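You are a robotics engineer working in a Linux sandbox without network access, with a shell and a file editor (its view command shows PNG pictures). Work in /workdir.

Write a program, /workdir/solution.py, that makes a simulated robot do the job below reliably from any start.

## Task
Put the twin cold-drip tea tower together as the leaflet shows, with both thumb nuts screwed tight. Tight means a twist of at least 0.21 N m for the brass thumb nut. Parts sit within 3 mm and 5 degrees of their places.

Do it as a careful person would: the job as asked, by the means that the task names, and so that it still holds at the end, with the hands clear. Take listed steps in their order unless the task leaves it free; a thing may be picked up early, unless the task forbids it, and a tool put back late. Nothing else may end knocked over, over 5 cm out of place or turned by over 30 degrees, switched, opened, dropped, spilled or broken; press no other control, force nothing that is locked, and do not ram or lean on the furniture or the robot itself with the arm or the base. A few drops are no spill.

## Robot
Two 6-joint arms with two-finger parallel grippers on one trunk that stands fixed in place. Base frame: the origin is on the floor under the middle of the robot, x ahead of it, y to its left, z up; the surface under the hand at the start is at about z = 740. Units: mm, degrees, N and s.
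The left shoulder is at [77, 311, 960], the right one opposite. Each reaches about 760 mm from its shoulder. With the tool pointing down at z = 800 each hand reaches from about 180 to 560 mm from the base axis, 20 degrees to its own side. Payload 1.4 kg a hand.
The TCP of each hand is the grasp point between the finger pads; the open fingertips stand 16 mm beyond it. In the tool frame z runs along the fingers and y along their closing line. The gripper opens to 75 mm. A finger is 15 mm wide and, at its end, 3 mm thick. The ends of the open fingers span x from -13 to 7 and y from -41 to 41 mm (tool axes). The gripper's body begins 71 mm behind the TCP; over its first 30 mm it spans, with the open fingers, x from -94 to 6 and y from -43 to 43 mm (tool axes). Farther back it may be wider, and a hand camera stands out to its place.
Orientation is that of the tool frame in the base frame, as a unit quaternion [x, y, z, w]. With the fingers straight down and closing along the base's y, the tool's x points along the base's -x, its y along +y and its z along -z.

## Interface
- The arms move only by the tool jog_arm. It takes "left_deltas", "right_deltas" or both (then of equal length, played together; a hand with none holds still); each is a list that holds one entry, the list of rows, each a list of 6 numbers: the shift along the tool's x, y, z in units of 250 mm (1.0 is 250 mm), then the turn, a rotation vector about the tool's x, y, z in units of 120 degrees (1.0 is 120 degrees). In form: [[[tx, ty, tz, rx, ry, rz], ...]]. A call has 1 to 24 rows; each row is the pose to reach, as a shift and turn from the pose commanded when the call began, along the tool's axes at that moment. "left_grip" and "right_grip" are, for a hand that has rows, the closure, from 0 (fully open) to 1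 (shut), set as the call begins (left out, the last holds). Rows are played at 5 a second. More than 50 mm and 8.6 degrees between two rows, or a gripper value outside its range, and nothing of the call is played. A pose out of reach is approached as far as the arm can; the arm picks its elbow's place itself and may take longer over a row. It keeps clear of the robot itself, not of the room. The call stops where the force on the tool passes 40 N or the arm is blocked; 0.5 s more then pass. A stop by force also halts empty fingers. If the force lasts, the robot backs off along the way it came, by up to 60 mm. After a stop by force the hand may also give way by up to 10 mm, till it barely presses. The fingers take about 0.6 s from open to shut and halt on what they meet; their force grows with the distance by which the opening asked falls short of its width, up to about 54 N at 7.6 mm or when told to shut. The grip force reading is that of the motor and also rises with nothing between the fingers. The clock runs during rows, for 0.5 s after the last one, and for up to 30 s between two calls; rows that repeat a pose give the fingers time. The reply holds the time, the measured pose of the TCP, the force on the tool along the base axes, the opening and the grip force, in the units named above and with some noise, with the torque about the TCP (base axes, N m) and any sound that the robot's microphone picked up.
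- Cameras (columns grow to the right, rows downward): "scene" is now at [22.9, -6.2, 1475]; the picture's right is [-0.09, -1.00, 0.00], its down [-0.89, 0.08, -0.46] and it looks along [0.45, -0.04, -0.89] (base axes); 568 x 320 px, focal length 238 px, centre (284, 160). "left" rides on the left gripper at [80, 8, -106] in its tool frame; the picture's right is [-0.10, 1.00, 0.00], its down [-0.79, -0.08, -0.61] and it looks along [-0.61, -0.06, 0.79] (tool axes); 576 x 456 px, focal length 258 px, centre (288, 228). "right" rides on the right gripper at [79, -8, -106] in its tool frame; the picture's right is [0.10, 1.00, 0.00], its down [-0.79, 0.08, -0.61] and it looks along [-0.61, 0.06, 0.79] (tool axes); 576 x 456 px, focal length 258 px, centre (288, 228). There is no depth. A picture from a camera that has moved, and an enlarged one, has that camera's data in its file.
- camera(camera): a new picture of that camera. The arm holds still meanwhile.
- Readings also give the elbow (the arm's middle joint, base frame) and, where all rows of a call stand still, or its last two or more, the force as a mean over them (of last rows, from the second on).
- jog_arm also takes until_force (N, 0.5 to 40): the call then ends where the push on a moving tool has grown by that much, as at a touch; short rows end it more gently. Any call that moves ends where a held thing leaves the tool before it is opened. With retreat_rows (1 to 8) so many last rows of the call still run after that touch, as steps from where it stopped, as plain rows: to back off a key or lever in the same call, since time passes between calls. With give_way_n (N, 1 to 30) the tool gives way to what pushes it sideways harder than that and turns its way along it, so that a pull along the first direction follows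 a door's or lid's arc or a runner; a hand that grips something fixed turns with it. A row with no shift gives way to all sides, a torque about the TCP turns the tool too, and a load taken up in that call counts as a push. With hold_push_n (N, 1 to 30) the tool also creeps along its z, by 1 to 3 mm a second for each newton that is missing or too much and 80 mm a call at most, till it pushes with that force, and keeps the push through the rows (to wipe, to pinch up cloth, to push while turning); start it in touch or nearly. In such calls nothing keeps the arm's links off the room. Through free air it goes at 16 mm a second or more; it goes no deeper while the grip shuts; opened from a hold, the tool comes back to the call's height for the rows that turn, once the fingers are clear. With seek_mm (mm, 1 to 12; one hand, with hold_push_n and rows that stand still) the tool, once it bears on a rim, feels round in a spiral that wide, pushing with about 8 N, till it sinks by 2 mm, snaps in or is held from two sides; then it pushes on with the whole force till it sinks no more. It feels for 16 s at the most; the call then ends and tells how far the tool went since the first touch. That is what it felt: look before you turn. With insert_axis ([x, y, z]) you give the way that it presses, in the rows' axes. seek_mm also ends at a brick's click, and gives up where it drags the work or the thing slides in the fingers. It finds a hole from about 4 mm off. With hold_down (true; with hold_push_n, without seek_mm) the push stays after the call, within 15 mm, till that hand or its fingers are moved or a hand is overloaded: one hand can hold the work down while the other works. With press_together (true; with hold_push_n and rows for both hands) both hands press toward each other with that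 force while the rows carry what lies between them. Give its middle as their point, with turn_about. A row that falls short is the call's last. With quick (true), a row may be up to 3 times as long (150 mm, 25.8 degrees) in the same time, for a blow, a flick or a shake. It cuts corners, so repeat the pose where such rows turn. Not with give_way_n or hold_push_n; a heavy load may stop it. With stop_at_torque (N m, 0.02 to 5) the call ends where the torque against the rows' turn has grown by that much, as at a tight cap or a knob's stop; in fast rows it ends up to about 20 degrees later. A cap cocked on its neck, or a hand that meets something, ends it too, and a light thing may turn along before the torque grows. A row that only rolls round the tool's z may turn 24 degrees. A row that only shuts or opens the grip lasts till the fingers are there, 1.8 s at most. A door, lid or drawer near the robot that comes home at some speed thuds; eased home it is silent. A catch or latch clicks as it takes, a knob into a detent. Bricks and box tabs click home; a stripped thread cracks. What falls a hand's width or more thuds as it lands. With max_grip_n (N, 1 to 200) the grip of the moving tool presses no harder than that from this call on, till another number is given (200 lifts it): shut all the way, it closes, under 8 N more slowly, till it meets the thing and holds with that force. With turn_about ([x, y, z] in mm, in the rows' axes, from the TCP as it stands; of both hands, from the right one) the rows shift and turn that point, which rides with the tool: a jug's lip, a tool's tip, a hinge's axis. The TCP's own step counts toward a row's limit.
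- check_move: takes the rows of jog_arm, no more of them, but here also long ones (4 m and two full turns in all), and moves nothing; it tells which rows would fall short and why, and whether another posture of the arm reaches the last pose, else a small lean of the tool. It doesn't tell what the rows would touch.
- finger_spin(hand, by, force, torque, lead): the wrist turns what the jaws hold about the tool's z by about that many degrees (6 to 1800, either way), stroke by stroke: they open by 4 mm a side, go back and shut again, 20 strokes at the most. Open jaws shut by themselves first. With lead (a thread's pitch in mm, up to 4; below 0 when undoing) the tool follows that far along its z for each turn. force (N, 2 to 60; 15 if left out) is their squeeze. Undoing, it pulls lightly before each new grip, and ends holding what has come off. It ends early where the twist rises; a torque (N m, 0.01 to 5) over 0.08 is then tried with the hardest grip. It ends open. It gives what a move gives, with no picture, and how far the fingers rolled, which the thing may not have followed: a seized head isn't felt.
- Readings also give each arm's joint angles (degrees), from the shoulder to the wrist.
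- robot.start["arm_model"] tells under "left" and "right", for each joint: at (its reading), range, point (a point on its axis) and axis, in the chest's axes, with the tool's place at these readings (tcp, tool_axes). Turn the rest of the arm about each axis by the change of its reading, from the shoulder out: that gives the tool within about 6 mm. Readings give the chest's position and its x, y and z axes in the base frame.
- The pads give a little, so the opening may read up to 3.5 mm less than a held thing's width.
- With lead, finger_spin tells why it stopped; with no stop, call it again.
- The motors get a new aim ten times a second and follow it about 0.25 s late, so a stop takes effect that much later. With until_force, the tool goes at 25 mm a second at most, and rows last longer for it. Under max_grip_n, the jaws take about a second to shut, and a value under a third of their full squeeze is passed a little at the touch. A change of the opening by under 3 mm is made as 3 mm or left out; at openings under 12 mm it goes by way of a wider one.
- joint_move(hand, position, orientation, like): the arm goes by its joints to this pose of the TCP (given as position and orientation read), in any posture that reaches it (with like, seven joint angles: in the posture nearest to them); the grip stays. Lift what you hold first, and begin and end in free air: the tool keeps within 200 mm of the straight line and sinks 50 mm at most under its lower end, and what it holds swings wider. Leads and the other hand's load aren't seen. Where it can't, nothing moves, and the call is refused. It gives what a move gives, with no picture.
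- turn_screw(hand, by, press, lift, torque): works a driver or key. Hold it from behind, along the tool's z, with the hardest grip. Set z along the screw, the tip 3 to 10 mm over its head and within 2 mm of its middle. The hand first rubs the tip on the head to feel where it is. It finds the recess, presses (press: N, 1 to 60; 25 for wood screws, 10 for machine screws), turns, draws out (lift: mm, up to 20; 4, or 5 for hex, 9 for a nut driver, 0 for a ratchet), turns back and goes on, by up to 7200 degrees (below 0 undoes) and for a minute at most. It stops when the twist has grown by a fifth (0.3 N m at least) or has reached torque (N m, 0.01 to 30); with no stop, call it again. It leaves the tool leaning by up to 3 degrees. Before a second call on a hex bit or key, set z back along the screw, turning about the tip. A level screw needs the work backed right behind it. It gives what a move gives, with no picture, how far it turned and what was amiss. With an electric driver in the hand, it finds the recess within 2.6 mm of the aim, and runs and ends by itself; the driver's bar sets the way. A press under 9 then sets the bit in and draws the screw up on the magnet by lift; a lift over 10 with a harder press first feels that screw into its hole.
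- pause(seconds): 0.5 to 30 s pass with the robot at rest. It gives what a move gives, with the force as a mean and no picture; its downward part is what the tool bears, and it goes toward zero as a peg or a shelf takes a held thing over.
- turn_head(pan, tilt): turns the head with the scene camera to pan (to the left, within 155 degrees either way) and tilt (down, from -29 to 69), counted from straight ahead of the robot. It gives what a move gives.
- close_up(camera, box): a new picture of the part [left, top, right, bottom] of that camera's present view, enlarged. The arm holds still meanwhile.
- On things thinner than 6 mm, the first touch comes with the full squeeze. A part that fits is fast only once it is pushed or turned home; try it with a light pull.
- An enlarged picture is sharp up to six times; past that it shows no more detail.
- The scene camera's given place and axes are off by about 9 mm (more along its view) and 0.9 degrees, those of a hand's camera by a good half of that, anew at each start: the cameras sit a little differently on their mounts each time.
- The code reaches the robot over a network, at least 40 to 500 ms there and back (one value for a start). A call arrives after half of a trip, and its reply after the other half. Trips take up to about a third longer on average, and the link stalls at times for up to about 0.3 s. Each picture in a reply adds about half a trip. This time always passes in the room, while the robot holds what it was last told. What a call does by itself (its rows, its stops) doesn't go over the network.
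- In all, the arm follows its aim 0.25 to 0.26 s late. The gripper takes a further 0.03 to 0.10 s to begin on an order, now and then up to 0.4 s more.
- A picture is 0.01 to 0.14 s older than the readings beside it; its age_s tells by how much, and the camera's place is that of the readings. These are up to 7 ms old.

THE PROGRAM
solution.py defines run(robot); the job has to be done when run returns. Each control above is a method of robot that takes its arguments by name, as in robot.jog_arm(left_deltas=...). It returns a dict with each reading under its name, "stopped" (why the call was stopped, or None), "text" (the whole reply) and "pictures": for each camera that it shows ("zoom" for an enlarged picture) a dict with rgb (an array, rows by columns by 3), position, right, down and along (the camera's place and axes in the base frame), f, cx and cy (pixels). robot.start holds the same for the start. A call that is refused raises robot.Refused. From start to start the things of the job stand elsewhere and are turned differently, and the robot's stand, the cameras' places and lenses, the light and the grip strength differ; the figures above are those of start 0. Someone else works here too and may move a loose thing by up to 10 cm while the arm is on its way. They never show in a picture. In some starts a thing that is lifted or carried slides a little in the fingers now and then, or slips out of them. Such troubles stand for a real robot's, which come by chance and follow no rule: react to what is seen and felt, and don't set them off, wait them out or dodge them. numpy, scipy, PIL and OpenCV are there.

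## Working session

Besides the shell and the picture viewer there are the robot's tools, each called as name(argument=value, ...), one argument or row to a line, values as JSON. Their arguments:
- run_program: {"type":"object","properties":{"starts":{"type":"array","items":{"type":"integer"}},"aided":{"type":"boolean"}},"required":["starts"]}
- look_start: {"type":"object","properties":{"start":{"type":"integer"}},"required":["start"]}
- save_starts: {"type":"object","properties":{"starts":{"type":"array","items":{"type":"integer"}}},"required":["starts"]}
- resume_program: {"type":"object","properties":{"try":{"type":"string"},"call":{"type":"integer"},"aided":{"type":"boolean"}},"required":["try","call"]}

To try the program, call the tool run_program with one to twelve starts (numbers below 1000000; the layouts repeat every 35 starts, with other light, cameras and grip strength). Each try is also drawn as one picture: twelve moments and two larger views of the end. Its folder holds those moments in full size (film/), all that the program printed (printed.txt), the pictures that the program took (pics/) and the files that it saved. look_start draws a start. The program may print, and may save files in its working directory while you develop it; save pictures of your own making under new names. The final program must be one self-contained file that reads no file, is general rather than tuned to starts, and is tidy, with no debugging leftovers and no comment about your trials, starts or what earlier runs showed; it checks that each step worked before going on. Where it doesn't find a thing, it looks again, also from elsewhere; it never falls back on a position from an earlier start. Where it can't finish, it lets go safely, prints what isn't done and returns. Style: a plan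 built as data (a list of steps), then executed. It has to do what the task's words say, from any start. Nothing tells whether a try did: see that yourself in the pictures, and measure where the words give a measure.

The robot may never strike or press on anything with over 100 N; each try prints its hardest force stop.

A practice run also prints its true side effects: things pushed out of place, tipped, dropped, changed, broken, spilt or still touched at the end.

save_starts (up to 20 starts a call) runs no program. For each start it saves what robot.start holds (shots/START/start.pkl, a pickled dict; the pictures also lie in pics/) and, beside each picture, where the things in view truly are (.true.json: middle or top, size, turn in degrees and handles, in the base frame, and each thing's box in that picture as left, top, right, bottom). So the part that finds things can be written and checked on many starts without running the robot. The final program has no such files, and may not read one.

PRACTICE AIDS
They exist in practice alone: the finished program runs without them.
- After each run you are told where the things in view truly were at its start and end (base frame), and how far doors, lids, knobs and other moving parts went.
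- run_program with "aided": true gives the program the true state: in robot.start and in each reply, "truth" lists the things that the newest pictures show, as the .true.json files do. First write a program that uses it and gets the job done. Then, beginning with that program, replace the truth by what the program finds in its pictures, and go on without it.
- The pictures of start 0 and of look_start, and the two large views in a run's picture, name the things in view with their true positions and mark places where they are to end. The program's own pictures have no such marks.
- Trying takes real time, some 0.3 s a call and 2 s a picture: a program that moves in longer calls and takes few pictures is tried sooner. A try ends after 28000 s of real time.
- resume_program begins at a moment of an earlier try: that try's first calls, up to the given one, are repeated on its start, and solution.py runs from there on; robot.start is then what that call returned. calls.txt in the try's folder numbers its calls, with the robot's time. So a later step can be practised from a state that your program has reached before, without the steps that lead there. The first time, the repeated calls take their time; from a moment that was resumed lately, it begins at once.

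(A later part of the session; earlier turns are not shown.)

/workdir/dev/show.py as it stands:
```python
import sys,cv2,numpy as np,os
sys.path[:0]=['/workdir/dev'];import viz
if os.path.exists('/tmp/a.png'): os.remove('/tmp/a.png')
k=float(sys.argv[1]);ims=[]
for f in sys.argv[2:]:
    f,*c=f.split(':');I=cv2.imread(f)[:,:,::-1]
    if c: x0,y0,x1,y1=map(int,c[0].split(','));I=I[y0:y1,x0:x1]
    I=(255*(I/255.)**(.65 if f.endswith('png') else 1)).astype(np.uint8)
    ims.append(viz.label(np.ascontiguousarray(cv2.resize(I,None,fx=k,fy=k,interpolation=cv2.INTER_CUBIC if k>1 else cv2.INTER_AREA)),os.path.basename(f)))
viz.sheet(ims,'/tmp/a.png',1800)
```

run_program(
  starts=[167,166,161,163],
  aided=true,
)

```text
start 167: the program ran to its end; ended at 927 s after 370 calls; force stops 0; side effects: none; picture: runs/032_start167/film.png
truly, at the start (base frame, mm): slate tower base middle [342.0, 148.0, 872.0], turned 10.0 degrees; walnut shelf middle [241.0, 487.0, 756.0], turned 83.0 degrees; walnut shelf middle [329.0, 420.0, 758.0], turned 90.0 degrees; bamboo spacer middle [433.0, 481.0, 798.0], turned -92.0 degrees; bamboo spacer middle [429.0, 361.0, 798.0], turned -92.0 degrees; glass flask middle [343.0, -127.0, 779.0], turned -130.0 degrees; amber leaf chamber middle [540.0, -278.0, 776.0], turned -179.0 degrees; steel filter middle [223.0, 34.0, 774.0], turned -98.0 degrees; blue water tank middle [395.0, -4.0, 786.0], turned -11.0 degrees; walnut lid middle [258.0, -310.0, 749.0], turned 58.0 degrees; drip needle middle [489.0, 359.0, 790.0], turned -92.0 degrees; bamboo spacer middle [431.0, 421.0, 798.0], turned -92.0 degrees; bamboo spacer middle [426.0, 301.0, 798.0], turned -92.0 degrees; glass flask middle [374.0, -247.0,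 779.0], turned 102.0 degrees; steel filter middle [230.0, -127.0, 774.0], turned 52.0 degrees; walnut lid middle [617.0, -367.0, 749.0], turned 131.0 degrees
truly, at the end (base frame, mm): slate tower base middle [342.0, 152.0, 872.0], turned 12.0 degrees; walnut shelf middle [241.0, 487.0, 756.0], turned 83.0 degrees; walnut shelf middle [330.0, 420.0, 756.0], turned 91.0 degrees; bamboo spacer middle [433.0, 481.0, 798.0], turned -92.0 degrees; bamboo spacer middle [429.0, 361.0, 798.0], turned -92.0 degrees; glass flask middle [374.0, -146.0, 779.0], turned -132.0 degrees; amber leaf chamber middle [540.0, -278.0, 776.0], turned -179.0 degrees; steel filter middle [223.0, 34.0, 774.0], turned -98.0 degrees; blue water tank middle [395.0, -4.0, 786.0], turned -11.0 degrees; walnut lid middle [258.0, -310.0, 749.0], turned 58.0 degrees; drip needle middle [489.0, 359.0, 790.0], turned -92.0 degrees; bamboo spacer middle [431.0, 421.0, 798.0], turned -92.0 degrees; bamboo spacer middle [426.0, 301.0, 798.0], turned -92.0 degrees; glass flask middle [374.0, -247.0, 779.0], turned 102.0 degrees; amber leaf chamber middle [409.0, -465.0, 776.0], turned 87.0 degrees; steel filter middle [230.0, -127.0, 774.0], turned 52.0 degrees

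start 166: the program ran to its end; ended at 644 s after 277 calls; force stops 0; side effects: none; picture: runs/032_start166/film.png
truly, at the start (base frame, mm): slate tower base middle [462.0, -19.0, 872.0], turned -80.0 degrees; walnut shelf middle [224.0, 203.0, 758.0], turned -86.0 degrees; walnut shelf middle [314.0, 209.0, 758.0], turned -86.0 degrees; bamboo spacer middle [453.0, 356.0, 798.0], turned -84.0 degrees; bamboo spacer middle [467.0, 237.0, 798.0], turned -84.0 degrees; glass flask middle [221.0, -217.0, 779.0], turned -165.0 degrees; amber leaf chamber middle [230.0, -307.0, 776.0], turned -79.0 degrees; steel filter middle [282.0, -4.0, 774.0], turned -105.0 degrees; blue water tank middle [567.0, -228.0, 776.0], turned 122.0 degrees; walnut lid middle [304.0, -509.0, 749.0], turned -120.0 degrees; drip needle middle [526.0, 243.0, 790.0], turned -84.0 degrees; bamboo spacer middle [460.0, 296.0, 798.0], turned -84.0 degrees; bamboo spacer middle [474.0, 177.0, 798.0], turned -84.0 degrees; glass flask middle [222.0, -399.0, 779.0], turned 20.0 degrees; amber leaf chamber middle [564.0, -397.0, 776.0], turned -88.0 degrees; steel filter middle [558.0, -542.0, 774.0], turned -5.0 degrees
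truly, at the end (base frame, mm): slate tower base middle [472.0, 0.0, 872.0], turned -74.0 degrees; walnut shelf middle [224.0, 203.0, 758.0], turned -86.0 degrees; walnut shelf middle [314.0, 209.0, 758.0], turned -86.0 degrees; bamboo spacer middle [454.0, 359.0, 798.0], turned -84.0 degrees; bamboo spacer middle [467.0, 240.0, 798.0], turned -84.0 degrees; glass flask middle [294.0, -211.0, 779.0], turned -163.0 degrees; amber leaf chamber middle [230.0, -307.0, 776.0], turned -79.0 degrees; steel filter middle [282.0, -4.0, 774.0], turned -105.0 degrees; blue water tank middle [567.0, -228.0, 776.0], turned 122.0 degrees; walnut lid middle [304.0, -509.0, 749.0], turned -120.0 degrees; drip needle middle [526.0, 245.0, 790.0], turned -84.0 degrees; bamboo spacer middle [460.0, 299.0, 798.0], turned -84.0 degrees; bamboo spacer middle [473.0, 180.0, 798.0], turned -84.0 degrees; glass flask middle [222.0, -399.0, 779.0], turned 20.0 degrees; amber leaf chamber middle [564.0, -397.0, 776.0], turned -88.0 degrees; steel filter middle [558.0, -542.0, 774.0], turned -5.0 degrees

start 161: the program ran to its end; ended at 958 s after 414 calls; force stops 0; side effects: none; picture: runs/032_start161/film.png
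truly, at the start (base frame, mm): slate tower base middle [343.0, -34.0, 872.0], turned -89.0 degrees; walnut shelf middle [268.0, 272.0, 758.0], turned -92.0 degrees; walnut shelf middle [545.0, 404.0, 746.0], turned 84.0 degrees; bamboo spacer middle [363.0, 390.0, 798.0], turned -89.0 degrees; bamboo spacer middle [366.0, 270.0, 798.0], turned -89.0 degrees; glass flask middle [213.0, 59.0, 779.0], turned -59.0 degrees; amber leaf chamber middle [471.0, -147.0, 776.0], turned 132.0 degrees; steel filter middle [319.0, -413.0, 774.0], turned 175.0 degrees; blue water tank middle [469.0, -40.0, 786.0], turned 152.0 degrees; walnut lid middle [245.0, -309.0, 749.0], turned -57.0 degrees; drip needle middle [426.0, 271.0, 790.0], turned -89.0 degrees; bamboo spacer middle [365.0, 330.0, 798.0], turned -89.0 degrees; bamboo spacer middle [367.0, 210.0, 798.0], turned -89.0 degrees; glass flask middle [413.0, -558.0, 779.0], turned 19.0 degrees; amber leaf chamber middle [232.0, -451.0, 776.0], turned -175.0 degrees; steel filter middle [193.0, -87.0, 774.0], turned -109.0 degrees
truly, at the end (base frame, mm): slate tower base middle [547.0, 58.0, 898.0], turned -92.0 degrees; walnut shelf middle [268.0, 272.0, 758.0], turned -92.0 degrees; walnut shelf middle [545.0, 404.0, 746.0], turned 84.0 degrees; bamboo spacer middle [363.0, 390.0, 798.0], turned -89.0 degrees; bamboo spacer middle [366.0, 270.0, 798.0], turned -89.0 degrees; glass flask middle [213.0, 59.0, 779.0], turned -59.0 degrees; amber leaf chamber middle [470.0, -151.0, 763.0], turned 149.0 degrees; steel filter middle [319.0, -413.0, 774.0], turned 175.0 degrees; blue water tank middle [593.0, -98.0, 768.0], turned 154.0 degrees; walnut lid middle [245.0, -309.0, 749.0], turned -57.0 degrees; drip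 needle middle [426.0, 271.0, 790.0], turned -89.0 degrees; bamboo spacer middle [365.0, 330.0, 798.0], turned -89.0 degrees; bamboo spacer middle [367.0, 210.0, 798.0], turned -89.0 degrees; glass flask middle [570.0, -424.0, 779.0], turned 78.0 degrees; amber leaf chamber middle [232.0, -451.0, 776.0], turned -175.0 degrees; steel filter middle [193.0, -87.0, 774.0], turned -109.0 degrees

start 163: the program ran to its end; ended at 904 s after 381 calls; force stops 0; side effects: drip nut0 is still touched; picture: runs/032_start163/film.png
truly, at the start (base frame, mm): slate tower base middle [445.0, 65.0, 872.0], turned -162.0 degrees; walnut shelf middle [221.0, 86.0, 746.0], turned 93.0 degrees; walnut shelf middle [344.0, 367.0, 758.0], turned -78.0 degrees; bamboo spacer middle [492.0, 401.0, 798.0], turned -88.0 degrees; bamboo spacer middle [496.0, 281.0, 798.0], turned -88.0 degrees; glass flask middle [343.0, -219.0, 779.0], turned -12.0 degrees; amber leaf chamber middle [565.0, -151.0, 776.0], turned -138.0 degrees; steel filter middle [370.0, -136.0, 774.0], turned -30.0 degrees; blue water tank middle [567.0, -551.0, 786.0], turned 166.0 degrees; walnut lid middle [248.0, -372.0, 749.0], turned -103.0 degrees; drip needle middle [556.0, 282.0, 790.0], turned -88.0 degrees; bamboo spacer middle [494.0, 341.0, 798.0], turned -88.0 degrees; bamboo spacer middle [498.0, 221.0, 798.0], turned -88.0 degrees; glass flask middle [246.0, -256.0, 779.0], turned -172.0 degrees; amber leaf chamber middle [372.0, -370.0, 776.0], turned -39.0 degrees; steel filter middle [386.0, -486.0, 774.0], turned 141.0 degrees
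truly, at the end (base frame, mm): slate tower base middle [445.0, 68.0, 872.0], turned -160.0 degrees; walnut shelf middle [221.0, 86.0, 746.0], turned 93.0 degrees; walnut shelf middle [344.0, 367.0, 758.0], turned -78.0 degrees; bamboo spacer middle [492.0, 401.0, 798.0], turned -88.0 degrees; bamboo spacer middle [496.0, 281.0, 798.0], turned -88.0 degrees; glass flask middle [391.0, 176.0, 779.0], turned -57.0 degrees; amber leaf chamber middle [565.0, -151.0, 776.0], turned -138.0 degrees; steel filter middle [370.0, -136.0, 774.0], turned -30.0 degrees; blue water tank middle [567.0, -551.0, 786.0], turned 166.0 degrees; walnut lid middle [248.0, -372.0, 749.0], turned -103.0 degrees; drip needle middle [556.0, 282.0, 790.0], turned -88.0 degrees; bamboo spacer middle [494.0, 341.0, 798.0], turned -88.0 degrees; bamboo spacer middle [498.0, 221.0, 798.0], turned -88.0 degrees; glass flask middle [246.0, -256.0, 779.0], turned -172.0 degrees; amber leaf chamber middle [372.0, -370.0, 776.0], turned -39.0 degrees; steel filter middle [386.0, -486.0, 774.0], turned 141.0 degrees
```

```bash
cd /workdir; for s in 167 166 161 163; do echo == $s; grep -E 'TRIAL|CENTRE|TROUBLE|STOP|grasp (l|r)' runs/032_start$s/out.txt | cut -c1-120 | sed 's/TRIAL //'; grep base runs/032_start$s/truth.txt | uniq -f1 | awk 'NR<8' | cut -c1-80; done
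```

```text
== 167
  #67 grasp left 30.17 12.00 [337.2 -129.2 740.04] [40 58 3] 40.00 [-0.96 1.67 42.3] [383.36 152.94 757]
flask A IN [-1.41 -1.6 9.92] [-2.23 -1.47 5.71] [-0.81 0.34 1.11]
flask B out [-2.63 -0 8.89] [-2.85 0.26 5.59] [-4.33 1.83 5.52]
flask C direct [0.02 1.75 10.08] [-0.28 1.83 0.9] [-0.28 1.83 0.9]
flask D IN [-2.02 1.62 8.7] [-1.98 1.95 4.99] [-1.63 1.68 0.92]
flask E direct [-0.26 -1.35 9.52] [-1.2 -0.16 1.21] [-1.2 -0.16 1.21]
flask A IN [-1.76 2.53 9.76] [-1.47 1.74 4.77] [-2.19 0.82 0.58]
flask B IN [-3.12 1.92 9.67] [-1.66 2.24 4.98] [-0.14 2.97 0.9]
flask C direct [-0.08 -1.18 10.39] [-1.01 -0.63 1.03] [-1.01 -0.63 1.03]
flask D IN [-3.16 0.82 10.69] [-3.07 -0.12 4.7] [-2.25 0.52 1.44]
flask E direct [-0.58 -1.55 10.01] [-0.27 -0.91 0.94] [-0.27 -0.91 0.94]
flask A out [-3.4 -1.06 9.9] [-8.17 2.2 5.4] [-8.79 4.41 5.83]
flask B direct [0.44 -0.72 10.12] [-0.84 0.12 1.2] [-0.84 0.12 1.2]
flask C direct [-0.23 -1.84 10.21] [-0.93 0.8 0.98] [-0.93 0.8 0.98]
flask D out [-2.98 1.38 9.57] [-4.48 2.05 5.56] [-4.82 4.65 5.51]
flask E IN [-1.65 -1.74 9.41] [-6.05 1.17 5.54] [-1.38 -1.25 0.85]
CENTRE [-1.08 0.51 1.01] [0.67 1.17 0.21]
  #171 grasp left 21.01 8.25 [487.67 416.68 820] [13.5 30 6] 60.00 [-0 -5.2 16.5] [449.58 164.31 993.5]
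nut A IN [2.16 -1.05 14.9] [-0.01 0.37 8.33] [-0.65 -0.76 1.28]
nut B IN [-0.48 -4.31 13.4] [-1.42 -2.72 10.94] [-0.94 -6.4 1.66]
nut C out [0.31 -1.9 14.69] [-3.73 0.47 12.16] [-1.41 0.39 12.02]
nut D out [-0.15 -5.02 15.72] [-3.1 -3.69 11.88] [-1.77 -1.69 11.84]
nut E out [0.37 -5.7 15.52] [-3.67 -3.24 11.99] [-2.59 -2.87 12.06]
nut A IN [-0.73 -6.25 15.52] [-1.53 -6.27 11.25] [-0.88 -6.88 1.51]
nut B out [1.87 -4.41 15.12] [-2.68 -1.82 11.77] [-0.87 -2.34 11.63]
nut C IN [-1.36 -6.95 15.02] [-2.06 -6.63 11.17] [-1.61 -7.67 2.51]
nut D out [-3.31 -5.65 16.14] [-7.02 -3.4 11.89] [-6.45 -3.16 12.06]
nut E out [-2.86 -4.23 15.72] [-7.19 -2.04 12.09] [-5.84 -2.91 11.97]
nut A out [-2.23 -3.75 16.71] [-6.25 -1.83 11.68] [-4.57 -0.19 12.24]
nut B out [0.46 -4.48 16.52] [-2.05 -2.68 11.66] [-0.66 -3.29 11.63]
nut C out [1.11 -6.14 17.02] [-1.8 -5.15 11.67] [-1.84 -3.84 11.76]
nut D out [0.66 -6.46 15.42] [-2.92 -3.91 11.68] [-2.57 -3.51 11.98]
nut E IN [-2.95 -7.04 14.84] [-6.99 -5 11.8] [-1.44 -7.75 7.64]
nut A out [0.83 -5.75 15.2] [-2.62 -3.81 11.77] [-2.1 -4.22 11.76]
nut B IN [-3.59 -5.5 14.64] [-6.9 -4.06 11.71] [-1.84 -8.41 1.49]
nut C out [-0.61 -5.14 15.62] [-4.25 -2.97 12.18] [-3.27 -2.52 12.18]
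nut D out [0.8 -5.16 13.92] [-3.93 -2.89 12.19] [-2.84 -2.71 12.17]
nut E direct [0.38 -7.69 16.14] [-0.2 -7.94 5.15] [-0.2 -7.94 5.15]
nut A out [-3.04 -8.88 15.64] [-7.55 -6.95 12.02] [-6.28 -7.4 12.1]
nut B direct [0.26 -7.83 16.35] [-0.23 -7.68 5.17] [-0.23 -7.68 5.17]
nut C IN [-1.51 -9.14 15.16] [-1.79 -8.43 10.99] [-1.4 -8.65 3.45]
nut D out [-2.92 -5.05 15.12] [-6.28 -3.54 11.88] [-4.97 -3.9 11.87]
nut E IN [1 -7.67 15.02] [-1.08 -6.93 11.06] [-0.59 -8.05 1.81]
nut A out [-3.08 -9.13 15.45] [-7.6 -7.3 11.82] [-6.77 -5.6 11.9]
nut B IN [-3.11 -8.61 15.58] [-7.1 -6.67 12.15] [-0.99 -8.66 1.5]
nut C direct [-1.03 -10.07 15.86] [-1.27 -9.91 5.38] [-1.27 -9.91 5.38]
nut D out [0.46 -6.57 14.31] [-2.54 -5.32 11.88] [-3.34 -3.53 12.14]
nut E out [-0.1 -6.45 15.42] [-2.88 -5.03 11.88] [-3.94 -3.88 12.16]
CENTRE [-1 -7.4 3.21] [0.5 2.18 2.03]
#0 slate tower base [342.0, 148.0, 872.0] 10.0 0
#202 slate tower base [342.0, 151.0, 872.0] 11.0 0
#234 slate tower base [342.0, 152.0, 872.0] 12.0 0
== 166
  #69 grasp left 27.84 12.00 [220.8 -212.33 740] [75 42 6] 40.00 [2.73 2.73 79.6] [468.95 -57.73 757]
TROUBLE the flask has moved
  #74 grasp left 20.76 8.26 [520.1 309.03 820] [13.5 30 6] 60.00 [-0 -5.2 16.5] [441.02 96.77 993.5]
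nut A out [-0.92 1.52 15.36] [-4.35 -2.09 12.81] [-4.11 -0.27 12.87]
nut B IN [0.77 1.7 14.97] [0.54 -0.55 8.24] [-1.2 0.41 2.99]
nut C out [-0.9 -2.15 14.52] [-3.98 -6.42 13.14] [-5.15 -4.84 13.07]
nut D out [-1.32 2.59 15.57] [-6.16 0.1 12.91] [-4.71 -0.37 13.2]
nut E IN [1.61 -2.42 14.9] [0.06 -3.49 12.42] [0.59 -0.97 2.67]
nut A out [-1.49 -2.15 15.56] [-4.87 -5.78 13.17] [-5.36 -4.11 13.33]
nut B IN [1.88 -1.05 15.65] [-0.84 -0.58 12.13] [0.66 -0.87 2.75]
nut C IN [2.88 -0.25 15.67] [0.05 -4.05 13.21] [-0.91 0.38 2.77]
nut D out [1.31 -1.84 14.03] [-1.88 -5.71 13.15] [-0.67 -1.61 12.23]
nut E IN [2.47 -0.29 15.95] [0.5 -2.53 12.43] [1.02 -1.51 2.77]
nut A direct [0.26 1.07 16.38] [-0.02 0.36 6.28] [-0.02 0.36 6.28]
nut B IN [2.27 -0.76 15.24] [0.12 -4.17 12.99] [-0.22 0.19 3.16]
nut C direct [0.15 1.31 16] [-0.13 0.03 5.29] [-0.13 0.03 5.29]
nut D out [-1.25 -0.37 15.65] [-4.52 -3.81 13.1] [-7.88 -1.73 13.27]
nut E out [-1.19 -1.8 16.41] [-4.26 -5.77 12.85] [-4.48 -3.06 13.38]
nut A out [0.11 -3.23 16.22] [-2.61 -6.41 13.17] [-0.9 -5.41 13]
nut B direct [1.92 1 15.76] [0.75 -0.15 6.94] [0.75 -0.15 6.94]
nut C direct [2.03 0.44 16.86] [0.95 -0.42 5.93] [0.95 -0.42 5.93]
nut D IN [1.36 -2.37 15.61] [-1.71 -5.64 13.04] [-0.33 -0.36 2.63]
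nut E out [-0.94 -1.35 13.63] [-4.23 -5.23 13.15] [-5.25 -5.19 13.28]
nut A direct [1.15 1.01 16.76] [0.86 0.3 5.96] [0.86 0.3 5.96]
nut B direct [0.89 2.64 16.29] [1.54 -0.35 5.16] [1.54 -0.35 5.16]
nut C out [1.25 -3.42 15.5] [-1.61 -6.06 13.16] [-2.26 -3.35 13.08]
nut D IN [2.51 -1.3 15.95] [-0 -5.1 13.09] [0.95 0.07 5.06]
nut E direct [1.74 0.64 16.39] [0.67 0.2 6.68] [0.67 0.2 6.68]
nut A out [3.5 -1.02 15.65] [-0.05 -4.14 13.09] [-0.44 -2.93 13.12]
nut B out [-1.11 1.75 15.59] [-4.51 -2.19 12.92] [-6 -0.32 12.95]
nut C direct [2.21 1.48 16.37] [1.34 0 6.45] [1.34 0 6.45]
nut D IN [0.87 -2 15.73] [1.12 -2.71 12.52] [-0.14 -0.28 2.69]
nut E IN [2.67 -0.61 16.76] [0.78 -1.49 12.03] [1.19 -0.36 2.97]
CENTRE [0.42 -0.18 4.4] [0.75 0.51 1.64]
#0 slate tower base [462.0, -19.0, 872.0] -80.0 0
#258 slate tower base [462.0, -18.0, 872.0] -80.0 0
#267 slate tower base [459.0, -19.0, 873.0] -80.0 1
#268 slate tower base [472.0, 0.0, 872.0] -74.0 0
== 161
  #75 grasp right 28.80 12.00 [411.63 -556.75 739.97] [40 58 3] 0.00 [-0 -0 43] [341.64 -77.54 757]
flask A out [-0.6 -2.97 10.45] [-0.35 -3.78 4.18] [-0.32 -3.4 4.27]
flask B direct [-2.07 -1.29 9.23] [-0.96 -0.78 0.25] [-0.96 -0.78 0.25]
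flask C IN [-0.73 -1.21 8.64] [0.29 -1.87 3.19] [1.12 -0.3 -0.22]
flask D IN [-3.35 0.19 9.21] [-2.29 -0.79 4.38] [-0.97 0.49 0.07]
flask E direct [1.34 -0.96 9.57] [1.96 -0.89 0.28] [1.96 -0.89 0.28]
flask A direct [-1.36 1.54 10.75] [0.28 1.77 1.03] [0.28 1.77 1.03]
flask B out [-1.26 2.08 9.56] [-1.22 2.55 3.95] [-0.75 2.88 4.06]
flask C IN [3.37 1.2 9.95] [3.07 1.56 3.44] [2.11 0.34 -0.4]
flask D IN [-0.97 1.79 8.57] [-1.7 -1.69 3.45] [-1.63 -0.49 0.36]
flask E out [-3.26 2.8 7.15] [-1.51 1.43 3.81] [-0.13 2.99 3.53]
flask A IN [-0.11 1.66 11.62] [2.19 2.94 3.55] [0.5 1.67 -0.28]
flask B IN [3.14 -0.17 10.27] [2.7 -0.1 3.44] [1.31 0.76 -0.44]
flask C direct [-0.01 1.17 10.23] [1.08 1.47 0.86] [1.08 1.47 0.86]
flask D out [2.86 -0.33 8.93] [3.7 -1.03 3.85] [3 -1.25 3.91]
flask E IN [0.64 2.24 10.47] [0.81 1.75 3.57] [1.32 2.63 0.17]
CENTRE [0.56 0.61 0.15] [1.19 1.11 0.46]
  #199 grasp left 20.52 8.25 [421.21 333.16 820] [13.5 30 6] 60.00 [-0 -5.2 16.5] [342.94 -144.59 993.5]
nut A direct [-0.26 0.31 14.69] [-1.05 1.41 4.67] [-1.05 1.41 4.67]
nut B out [-2.35 0.74 15.13] [-5.72 -0.36 10.97] [-7.16 -1.22 11.04]
nut C out [-0.58 2.66 13.86] [-4.33 0.93 10.9] [-7.39 2.28 10.93]
nut D IN [2.01 2.59 15.04] [-2.45 1.14 10.06] [-0.6 0.12 4.1]
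nut E out [0.2 -1.28 13.21] [-4.82 -1.06 11.12] [-3.55 -3.91 11.05]
nut A out [-1.38 -2.08 14.58] [-4.87 -3.74 11.03] [-5.23 -4.62 10.92]
nut B IN [-0.14 3.24 15.59] [-3.14 1.38 10.34] [-0.49 0.96 1.28]
nut C IN [0.77 2.42 13.4] [-1.78 1.28 10.85] [-0.65 2.3 1.45]
nut D out [-2.98 -0.31 15.82] [-5.97 -2.22 11.59] [-7.43 -0.81 11.63]
nut E out [1.51 0.42 17.43] [-3.93 -0.17 11.53] [-0.34 -0.58 11.4]
nut A out [-1.45 0.63 15.46] [-5.42 -0.21 11.39] [-6.09 -1.39 11.78]
nut B direct [-2.12 4.63 16.22] [-0.47 2.45 2.07] [-0.47 2.45 2.07]
nut C out [1.75 0.11 15.44] [-1.48 -2.41 11.52] [-0.25 -0.95 11.5]
nut D IN [0.39 0.98 16.31] [-2.73 -0.75 11.38] [-1.41 4.1 1.03]
nut E out [0.43 -0.87 15.01] [-3.44 -2.77 11.36] [-4.87 -1.38 11.4]
nut A out [1.73 3.26 16.63] [-1.67 1.49 11.29] [-3.05 -0.02 11.47]
nut B out [0.4 -1.02 16.22] [-3.02 -2.25 11.57] [-4.71 -3.79 11.62]
nut C out [1.82 -1.01 16.36] [-3.26 -2.59 11.57] [-2.21 -2.79 11.48]
nut D out [2.54 -0.21 15.37] [-2.25 -2.44 11.38] [-4.62 -0.14 11.71]
nut E direct [0.25 3.71 15.39] [-0.53 3.7 4.67] [-0.53 3.7 4.67]
nut A out [1.89 2.04 17.55] [-2.36 0.71 11.37] [-2.71 3.17 11.46]
nut B IN [-2.15 3.21 15.83] [-6.13 0.7 11.28] [-0.5 3.29 1.16]
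nut C direct [1.03 9.49 2.01] [0.79 9.45 1.62] [0.79 9.45 1.62]
nut D direct [4.04 7.77 5.12] [1.27 7.68 2.36] [1.27 7.68 2.36]
nut E direct [0.91 5.11 3.06] [0.62 4.98 2.57] [0.62 4.98 2.57]
nut A direct [3.95 4.94 5.74] [1.05 4.71 2.68] [1.05 4.71 2.68]
nut B direct [1.03 7.63 3.56] [0.5 7.88 3.06] [0.5 7.88 3.06]
nut C direct [2.71 8.9 5.19] [0.78 8.81 3.05] [0.78 8.81 3.05]
nut D direct [4.12 6.74 6.13] [0.93 6.82 3.36] [0.93 6.82 3.36]
nut E direct [0.66 7.13 4.15] [0.49 7.32 3.76] [0.49 7.32 3.76]
CENTRE [0.04 4.75 2.68] [0.81 2.85 1.17]
#0 slate tower base [343.0, -34.0, 872.0] -89.0 0
#270 slate tower base [342.0, -34.0, 872.0] -89.0 0
#365 slate tower base [338.0, -33.0, 872.0] -91.0 0
#369 slate tower base [338.0, -32.0, 873.0] -91.0 0
#372 slate tower base [339.0, -32.0, 873.0] -91.0 1
#373 slate tower base [339.0, -33.0, 872.0] -91.0 0
#374 slate tower base [339.0, -33.0, 873.0] -91.0 0
== 163
  #69 grasp left 30.10 12.00 [347.14 -218.75 739.93] [40 58 3] 40.00 [-0.96 1.67 42.3] [493.94 79.97 757]
flask A direct [2.12 -1.09 10.88] [1.38 -0.46 2.04] [1.38 -0.46 2.04]
flask B direct [3.43 -0.59 10.07] [1.5 0.01 2.03] [1.5 0.01 2.03]
flask C direct [2.29 -1.77 9.5] [1.04 -0.26 1.83] [1.04 -0.26 1.83]
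flask D direct [0.44 -1.94 9.98] [-0.48 -1.37 1.55] [-0.48 -1.37 1.55]
flask E direct [-2.02 -1.49 9.87] [-1.74 -0.36 1.73] [-1.74 -0.36 1.73]
flask A direct [2.11 -0.68 9.29] [0.76 -0.1 1.73] [0.76 -0.1 1.73]
flask B direct [-0.46 -2.51 10.39] [0.49 0.61 1.61] [0.49 0.61 1.61]
flask C direct [-1.04 0.58 8.76] [-1.29 1.17 1.63] [-1.29 1.17 1.63]
flask D IN [-2.01 0.36 10.04] [-2.3 0.53 5.68] [-0.54 1.82 1.71]
flask E direct [-2.38 -0.36 9.86] [-2.3 -0.05 1.84] [-2.3 -0.05 1.84]
flask A direct [-3.62 -1.08 10.56] [-1.81 0.04 1.83] [-1.81 0.04 1.83]
flask B IN [-4.34 -1.59 9.78] [-6.23 2.88 6.28] [-1.08 1.43 1.91]
flask C direct [-0.26 -2.13 10.12] [-0.58 -1 1.86] [-0.58 -1 1.86]
flask D direct [1.13 -0.25 10.66] [0.6 0.07 1.94] [0.6 0.07 1.94]
flask E direct [2.05 -0.26 9.67] [0.56 0.88 1.71] [0.56 0.88 1.71]
CENTRE [-0.23 0.16 1.8] [1.19 0.85 0.14]
  #169 grasp left 20.93 8.25 [558.28 402.44 820] [13.5 30 6] 60.00 [-0 -5.2 16.5] [557.52 101.45 993.5]
nut A out [0.5 1.37 16.83] [-0.59 2.46 10.24] [0.33 5.18 10.5]
nut B IN [0.08 -2.6 16.99] [-0.21 -1.86 9.7] [0.45 -3.74 0.35]
nut C direct [1.69 -5.39 15.62] [3.01 -2.89 5.42] [3.01 -2.89 5.42]
nut D direct [2.28 -5.6 15.73] [1.78 -4.7 6.45] [1.78 -4.7 6.45]
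nut E direct [2.73 -5.97 16.53] [0.31 -6.29 6.58] [0.31 -6.29 6.58]
nut A direct [2.35 -5.71 15.93] [1.41 -5.19 6.75] [1.41 -5.19 6.75]
nut B IN [2.6 -4.36 16.11] [0.88 -3.21 10.11] [0.6 -6.76 0.38]
nut C out [-0.89 -5.5 16.13] [-3.08 -3.97 10.83] [-3.2 -3.9 10.92]
nut D out [1.73 -3.29 15.3] [0.23 -1.44 10.6] [0.07 -1.61 10.69]
nut E out [2.67 -5.86 16.03] [1.13 -5.01 10.64] [0.83 -4.18 10.92]
nut A out [1.96 -2.74 15.29] [-0.54 -1.12 10.79] [1.02 0.44 10.66]
nut B out [3.64 -5.18 14.03] [1.24 -3.15 10.82] [1.78 -4.39 10.33]
nut C out [2.91 -5.03 15.32] [0.58 -3.49 10.53] [2.65 -2.46 10.7]
nut D out [1.39 -3.42 15.2] [-1.37 -1.5 10.69] [-1.8 -0.55 10.98]
nut E out [0.5 -3.46 14.8] [-1.89 -2.04 10.51] [-1.31 0.61 10.96]
nut A out [2.88 -3.85 16.6] [-0.23 -1.3 10.79] [-0.22 -2.69 10.7]
nut B IN [-0.62 -7.1 15.95] [-2.55 -4.66 10.74] [1.31 -5.62 2.77]
nut C out [3.41 -4.99 13.92] [1.12 -2.71 10.51] [1.71 -2.51 10.7]
nut D IN [1.08 -6.95 16.14] [1.06 -5.63 9.85] [0.53 -7.55 0.5]
nut E out [-0.93 -7.37 15.36] [-3.24 -5.46 10.86] [-4.02 -6.29 10.96]
nut A out [-0.02 -4.15 14.71] [-2.69 -2.2 10.81] [-3.05 -2.16 10.9]
nut B out [2.83 -7.05 16.54] [0.24 -4.78 10.54] [-1.5 -3.53 10.82]
nut C out [-0.71 -3.79 16.61] [-3.96 -1.82 11.01] [0.64 -1.01 10.98]
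nut D direct [1.85 -9.46 15.28] [1.5 -7.81 2.8] [1.5 -7.81 2.8]
nut E direct [0.91 -8.39 14.67] [1.39 -7.67 6.29] [1.39 -7.67 6.29]
nut A IN [0.34 -8.59 16.07] [-0.06 -7.43 9.68] [1.87 -6.12 0.39]
nut B out [-1.27 -6.11 16.54] [-4.15 -3.95 11.04] [-2.74 -5.01 10.85]
nut C direct [1.51 -7.69 14.56] [1.22 -8.15 3.9] [1.22 -8.15 3.9]
nut D out [-1.81 -7.48 15.46] [-3.33 -5.93 10.47] [-2.74 -2.25 11.11]
nut E out [3.62 -6.03 15.43] [1.5 -4.23 10.53] [0.4 -4.5 10.83]
CENTRE [1.28 -6.04 3.55] [0.73 1.61 2.58]
TROUBLE there is no place to put the nut down
    except Trouble as t: print('TROUBLE',t);free_hands(rig,step)
#0 slate tower base [445.0, 65.0, 872.0] -162.0 0
#220 slate tower base [445.0, 66.0, 872.0] -161.0 0
#241 slate tower base [445.0, 67.0, 872.0] -161.0 0
#312 slate tower base [445.0, 68.0, 872.0] -160.0 0
```

```bash
cd /workdir; awk '/^STEP 21/{p=1} /^STEP 22/{p=0} p' runs/030_start163/out.txt | grep -vE 'locate|doubt' | cut -c1-150 | grep -vE 'sight' | head -60; grep -E 'lid|tank' runs/030_start163/truth.txt | awk '{n=substr($1,2)+0} n>900 && n<960' | cut -c1-70 | tail -22; ls runs/030_start163/v | grep -E '09[345]._.*jpg'
```

```text
STEP 21 fit part: lid at 45 mm along, 311 mm up
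  #907 grasp right 13.14 5.03 [254.4 -374.44 739.97] [18.5 57 6] 40.00 [0 3.86 23.1] [407.1 52.45 1051]
  #911 confirm li:0.90/120 | li:0.66/57
  #911 confirmed [1.12 -0.04 0.05 -0.23 -0.08 0]
  #915 at grasp [1.29 -0.3 -0.32 -0.15 0.11 0]
  #916 shut [2.24 -0.47 0.33 -0.37 -0.07 0.34] 54.40
  #918 tower 2 0.76 518 [0.89 1.13 0 0 0 0.16]
  #930 hover 1.18 4.83 [-1.13 0.35 11.83 -0.08 0.08 0.23]
  #933 hover 0.98 5.83 [0.79 -0.58 12.83 0.06 -0.42 0.22]
  #934 lower 0 4.50 height 5.41 [-0.23 -1.17 5.41 -0.46 0.65 0.37] [2.7 1.1 2.9]
  #935 lower 0 4.50 height 5.14 [-1.08 -0.12 5.14 -0.25 1.1 0] [-0.2 0.2 1.3]
  #936 lower 0 4.50 height 4.98 [-0.83 -0.41 4.98 0.1 1.23 -0.02] [-1.1 -1.5 -1.1]
  #938 entered? [1.57 5.17] 7
  #947 hover 1.44 3.62 [-0.83 1.18 10.62 0.12 -0.32 0.47]
  #952 hover 0.58 4.64 [0.06 -0.57 11.64 0.13 -0.17 0.02]
  #953 lower 0 4.50 height 5.26 [-0.15 -1.36 5.26 -0.2 0.77 -0.02] [0.6 -0.7 3.5]
  #954 lower 0 4.50 height 4.98 [-0.55 -0.68 4.98 -0.09 1.1 -0.34] [-0.9 -0.8 -1]
  #955 lower 0 4.50 height 5.00 [-0.39 -0.14 5 0.1 1.05 -0.12] [-1.6 -2.8 -1.8]
  #957 entered? [1.33 5.25] 7
  #963 hover 0.74 5.50 [-0.5 0.55 12.5 0.01 -0.29 -0.04]
  #964 lower 0 4.50 height 5.68 [-2.62 -1.27 5.68 -0.46 1 -0.06] [3.1 2.5 4.3]
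  #965 lower 0 4.50 height 5.14 [-1.3 -0.17 5.14 -0 1.15 -0.11] [-0.8 0.1 -1.5]
  #966 lower 0 4.50 height 5.24 [-0.82 -0.33 5.24 -0 1.15 -0.11] [0 -1.1 0.4]
  #968 entered? [1.21 5.42] 7
  #975 hover 2.00 5.60 [-0.6 1.91 12.6 0.02 -0.2 -0.22]
  #983 hover 1.20 5.79 [1.2 -0.05 12.79 0.11 -0.02 0.11]
  #990 hover 1.21 4.79 [0.55 -1.08 11.79 -0.09 -0.19 0.33]
  #991 lower 0 4.50 height 5.43 [-0.5 -1.34 5.43 -0.35 0.61 0.13] [3.4 2.1 2.6]
  #992 lower 0 4.50 height 4.94 [-0.89 -0.81 4.94 -0.32 1.08 -0.03] [-1.2 -1 -1.2]
  #993 lower 0 4.50 height 4.87 [-0.84 -0.42 4.87 -0.09 0.95 -0.13] [-1.8 -1.9 -2.5]
  #995 entered? [1.43 5.33] 7
  #1001 hover 0.29 5.00 [-0.22 0.19 12 -0.28 -0.71 0.3]
  #1002 lower 0 4.50 height 5.82 [-1.28 -0.92 5.82 -0.46 0.57 0.04] [2.1 1.3 3.5]
  #1003 lower 0 4.50 height 5.28 [-0.54 -0.09 5.28 -0.03 0.97 -0] [-2.2 -1 -2.1]
  #1004 lower 0 4.50 height 5.48 [-1.87 1.03 5.48 -0.16 1.12 -0.38] [7.7 7.5 7.3]
  #1006 entered? [1.34 5.34] 7
fit part: lid at 45 mm along, 311 mm up: the lid does not enter
  #1015 put down [-0.39 0.26 0.48 -0.26 0.07 0.32]
  #1028 tower 2 0.70 736 [1.5 0.97 0 0 0 -0.16]
  #1028 grasp left 15.10 4.96 [344.74 -175.39 740] [18.5 57 6] 40.00 [2.73 2.73 23.1] [407.1 52.31 1051]
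  #1032 confirm li:0.90/130 | li:0.00/0
  #1032 confirmed [0.75 3.1 0.05 0.16 -0.13 0]
  #1036 at grasp [0.55 -0.29 -0.84 -0.15 0.07 0.31]
  #1037 shut [0.34 -0.44 -0.65 -0 0.01 0.41] 55.80
  #1039 tower 2 0.76 214 [0.17 0.88 0 0 0 -0.18]
  #1048 hover 0.79 4.24 [-0.6 -0.52 11.24 -0.01 -0.29 0.09]
  #1049 lower 0 4.50 height 1.67 [-0.49 -0.14 1.67 0.03 0.23 0.35] [1.7 -0.2 2.3]
  #1051 entered? [1.06 2] 7
  #1051 home? 1.50 2.00
  #1056 seated TW:0.59/271 li:0.95/126 | TW:0.76/258 li:0.90/57
  #1056 seated 0.72 1.34 [-0.71 0.09 1.34 -0.2 -0.03 -0]
CK done 21 [#1056 t2375 real3577 cpu316 270MB]
#916 walnut lid [244.0, -371.0, 750.0] -105.0 0
#917 walnut lid [242.0, -371.0, 789.0] -105.0 0
#919 walnut lid [470.0, -118.0, 1305.0] -42.0 54
#920 walnut lid [396.0, 49.0, 1084.0] 33.0 1
#923 walnut lid [399.0, 54.0, 1067.0] 33.0 1
#924 walnut lid [400.0, 53.0, 1068.0] 33.0 0
#925 walnut lid [399.0, 54.0, 1069.0] 33.0 1
#926 walnut lid [401.0, 51.0, 1070.0] 33.0 0
#927 walnut lid [402.0, 52.0, 1069.0] 33.0 0
#928 walnut lid [402.0, 52.0, 1071.0] 33.0 0
#931 walnut lid [401.0, 53.0, 1072.0] 34.0 0
#934 walnut lid [401.0, 54.0, 1065.0] 34.0 1
#935 walnut lid [401.0, 54.0, 1064.0] 33.0 2
#936 blue water tank [401.0, 53.0, 1012.0] -34.0 0
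#939 walnut lid [401.0, 54.0, 1081.0] 33.0 1
#944 walnut lid [401.0, 52.0, 1069.0] 33.0 0
#945 walnut lid [403.0, 52.0, 1069.0] 34.0 0
#948 walnut lid [401.0, 53.0, 1070.0] 33.0 0
#955 walnut lid [401.0, 53.0, 1064.0] 33.0 2
#958 walnut lid [400.0, 53.0, 1081.0] 33.0 2
0930_sight.jpg
0933_sight.jpg
0938_sight.jpg
0941_sight.jpg
0947_sight.jpg
0952_sight.jpg
0957_sight.jpg
```

```bash
cd /workdir; python3 dev/show.py 1.5 runs/030_start163/v/0938_sight.jpg
```

```text
(no output)
```

View /tmp/a.png

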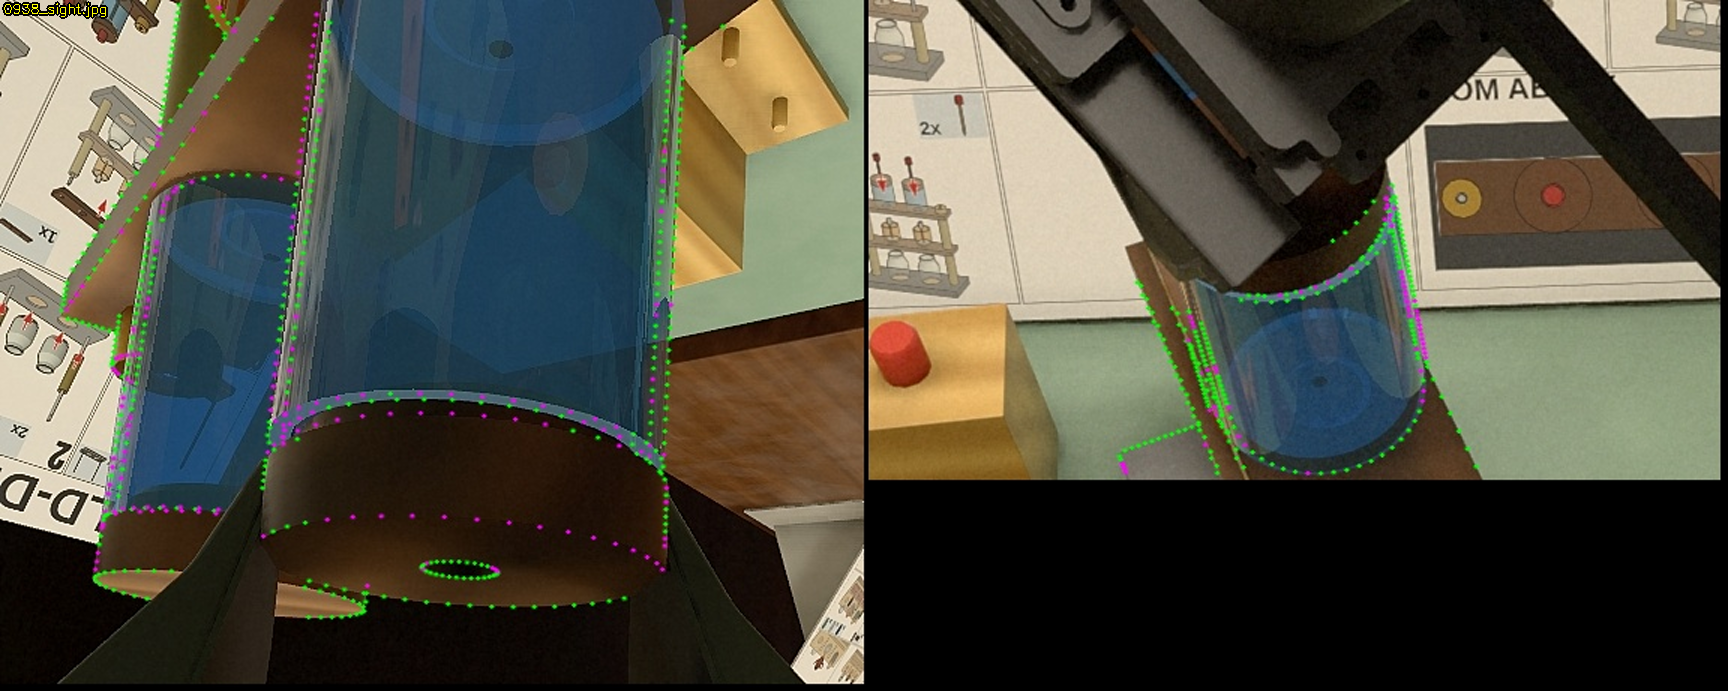

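```bash
cd /workdir; awk '/^STEP 6/{p=1} p' runs/030_start168/out.txt | grep -vE 'locate|doubt|lead|searching' | cut -c1-170 | sed -n '62,125p'; grep -E 'base|shelf' runs/030_start168/truth.txt | awk '{n=substr($1,2)+0} n>425' | cut -c1-70 | head -40
```

```text
  #363 sight sh:0.95/271 TW:0.88/152 | sh:0.83/194 TW:0.87/178
  #363 entered? [3.52 145.75] 142.00
fit part: shelf at 0 mm along, 122 mm up: the shelf does not enter
  #374 put down [-1.98 0.99 2.67 0.39 0.8 0.18]
  #388 tower 2 0.83 501 [0.76 -0.34 0 0 0 0]
  #388 grasp right -3.30 5.61 [270.99 26.98 740] [14 56 6] 56.00 [125.97 -0 17.36] [487.6 35.94 862]
  #392 confirm sh:0.92/246 | sh:0.95/209
  #392 confirmed [0.4 -0.9 1.18 -0.2 0.06 0.06]
  #396 at grasp [-1.12 -0.36 -0.74 0.22 0.06 0.07]
  #397 shut [-0.7 0.44 0.48 0.1 0.28 -0.09] 55.40
  #399 tower 2 0.85 450 [0.6 -0.12 0 0 0 0.08]
  #402 sight sh:0.95/273 TW:0.90/119 | sh:0.65/195 TW:0.88/197
  #410 sight sh:0.95/273 TW:0.76/124 | sh:0.69/193 TW:0.90/182
  #410 hover 3.94 4.79 [1.19 3.03 146.68 -0.2 0.06 -0.37]
  #418 sight sh:0.95/273 TW:0.87/115 | sh:0.74/193 TW:0.89/181
  #418 hover 2.30 6.39 [1.26 1.28 147.93 -0.33 -0.23 -0.33]
  #426 sight sh:0.93/268 TW:0.80/166 | sh:0.58/192 TW:0.89/181
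  #426 hover 3.27 9.90 [-1.97 1.56 150.58 0.7 0.68 0.53]
  #427 lower 135.00 139.50 height 148.31 [-4.79 2.12 145.64 1.02 1.37 0.51] [1.8 -1.4 2.7]
  #428 lower 135.00 139.50 height 144.93 [-4.74 -0.24 143.66 0.27 0.65 0.33] [-0.1 -0.1 -1.3]
  #429 lower 135.00 139.50 height 144.12 [-3.93 -1.45 143.18 0.34 0.48 0.39] [-1.4 -0.5 0.6]
  #431 sight sh:0.95/271 TW:0.90/97 | sh:0.80/192 TW:0.88/185
  #431 entered? [5.76 145.78] 142.00
  #434 sight sh:0.95/272 TW:0.79/110 | sh:0.88/193 TW:0.88/185
  #442 sight sh:0.98/270 TW:0.77/158 | sh:0.27/196 TW:0.78/179
  #442 hover 4.16 19.35 [-3.93 -1.04 158.32 0.46 1.55 0.22]
fit part: shelf at 0 mm along, 122 mm up: something is in the right hand's way
   STOP 446 jog_arm stopped in row 9 (right hand): the force on the tool passed its limit at 41 N (the readings are from after the stop); the commanded pose is now the me
   TEXT 446 ['stops so far: 1, the hardest at 41 N', 'stopped in row 9 (right hand): the force on the tool passed its limit at 41 N (the readings are from after the stop)
fit part: shelf at 0 mm along, 122 mm up: stopped in row 9 (right hand): the force on the tool passed its limit at 41 N (the readings are from after the stop); the comman
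   TEXT 447 ['stops so far: 1, the hardest at 41 N']
   STOP 449 jog_arm stopped in row 12 (right hand): the force on the tool passed its limit at 44 N (the readings are from after the stop); the commanded pose is now the m
   TEXT 449 ['stops so far: 2, the hardest at 44 N', 'stopped in row 12 (right hand): the force on the tool passed its limit at 44 N (the readings are from after the stop
fit part: shelf at 0 mm along, 122 mm up: stopped in row 12 (right hand): the force on the tool passed its limit at 44 N (the readings are from after the stop); the comma
   TEXT 450 ['stops so far: 2, the hardest at 44 N']
   STOP 452 jog_arm stopped in row 10 (right hand): the arm was blocked; the commanded pose is now the measured one
   TEXT 452 ['stops so far: 3, the hardest at 44 N', 'stopped in row 10 (right hand): the arm was blocked; the commanded pose is now the measured one']
fit part: shelf at 0 mm along, 122 mm up: stopped in row 10 (right hand): the arm was blocked; the commanded pose is now the measured one
   TEXT 453 ['stops so far: 3, the hardest at 44 N']
   STOP 455 jog_arm stopped in row 7 (right hand): the held thing left the tool; the commanded pose is now the measured one
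   TEXT 455 ['stops so far: 3, the hardest at 44 N', 'stopped in row 7 (right hand): the held thing left the tool; the commanded pose is now the measured one']
fit part: shelf at 0 mm along, 122 mm up: stopped in row 7 (right hand): the held thing left the tool; the commanded pose is now the measured one
   TEXT 456 ['stops so far: 3, the hardest at 44 N']
   TEXT 458 ['stops so far: 3, the hardest at 44 N']
   TEXT 459 ['stops so far: 3, the hardest at 44 N']
  #468 tower 2 0.22 501 [0 0 0 0 0 0]
  #468 tower 12 0.73 488 [-44.61 -4.4 0 0 0 -1.64]
  #468 gone caddy [487.96 338.91 780] 0.45 218
  #468 found caddy [492.21 352.59 780] 0.00 [0.65 1.11 246] 1.60
   TEXT 469 ['stops so far: 3, the hardest at 44 N']
   TEXT 470 ['stops so far: 3, the hardest at 44 N']
   TEXT 472 ['stops so far: 3, the hardest at 44 N']
   TEXT 474 ['stops so far: 3, the hardest at 44 N']
   TEXT 475 ['stops so far: 3, the hardest at 44 N']
   TEXT 476 ['stops so far: 3, the hardest at 44 N']
   TEXT 478 ['stops so far: 3, the hardest at 44 N']
   TEXT 480 ['stops so far: 3, the hardest at 44 N']
   TEXT 481 ['stops so far: 3, the hardest at 44 N']
   TEXT 482 ['stops so far: 3, the hardest at 44 N']
  #483 found shelf [330.16 395.37 746.52] 0.95 [0.71 0.54 116] 1.35
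   TEXT 484 ['stops so far: 3, the hardest at 44 N']
   TEXT 485 ['stops so far: 3, the hardest at 44 N']
  #485 grasp right 8.67 8.37 [262.59 348.47 750.4] [14 56 6] 56.00 [-125.97 0 17.36] [497.74 79.7 862]
   TEXT 486 ['stops so far: 3, the hardest at 44 N']
#427 walnut shelf [490.0, 39.0, 1010.0] -110.0 1
#428 walnut shelf [489.0, 39.0, 1010.0] -111.0 0
#429 walnut shelf [487.0, 38.0, 1010.0] -110.0 0
#431 walnut shelf [488.0, 38.0, 1010.0] -110.0 0
#432 walnut shelf [482.0, 37.0, 1013.0] -110.0 1
#435 walnut shelf [483.0, 33.0, 1009.0] -109.0 1
#436 walnut shelf [482.0, 33.0, 1003.0] -109.0 4
#437 walnut shelf [482.0, 33.0, 1004.0] -109.0 5
#438 walnut shelf [483.0, 34.0, 999.0] -109.0 8
#439 walnut shelf [483.0, 35.0, 998.0] -109.0 9
#440 walnut shelf [483.0, 35.0, 999.0] -109.0 9
#446 slate tower base [480.0, 36.0, 872.0] 70.0 0
#446 walnut shelf [479.0, 37.0, 993.0] -111.0 12
#449 slate tower base [460.0, 88.0, 881.0] 66.0 11
#449 walnut shelf [440.0, 101.0, 999.0] -116.0 22
#450 slate tower base [461.0, 88.0, 880.0] 66.0 11
#450 walnut shelf [440.0, 99.0, 999.0] -116.0 22
#451 slate tower base [461.0, 86.0, 879.0] 66.0 11
#451 walnut shelf [440.0, 97.0, 998.0] -116.0 20
#452 slate tower base [452.0, 94.0, 882.0] 53.0 5
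#452 walnut shelf [259.0, 346.0, 758.0] -94.0 0
#452 walnut shelf [445.0, 109.0, 1002.0] -131.0 17
#453 slate tower base [482.0, 82.0, 875.0] 66.0 2
#453 walnut shelf [453.0, 104.0, 998.0] -131.0 13
#454 slate tower base [491.0, 79.0, 872.0] 68.0 0
#454 walnut shelf [458.0, 101.0, 995.0] -132.0 11
#455 slate tower base [493.0, 78.0, 872.0] 69.0 0
#455 walnut shelf [475.0, 89.0, 956.0] -122.0 10
#456 walnut shelf [474.0, 89.0, 956.0] -122.0 10
#494 walnut shelf [260.0, 346.0, 758.0] -94.0 0
#495 walnut shelf [255.0, 337.0, 772.0] -94.0 3
#497 walnut shelf [491.0, 75.0, 1016.0] -110.0 1
#499 walnut shelf [490.0, 74.0, 1015.0] -110.0 2
#500 walnut shelf [494.0, 77.0, 1013.0] -111.0 1
#501 walnut shelf [493.0, 78.0, 1012.0] -111.0 1
#502 walnut shelf [493.0, 78.0, 1005.0] -111.0 5
#503 walnut shelf [494.0, 79.0, 1006.0] -111.0 7
#504 walnut shelf [494.0, 79.0, 1007.0] -111.0 8
#506 slate tower base [545.0, 93.0, 872.0] 95.0 0
#506 walnut shelf [458.0, 125.0, 971.0] -134.0 10
```

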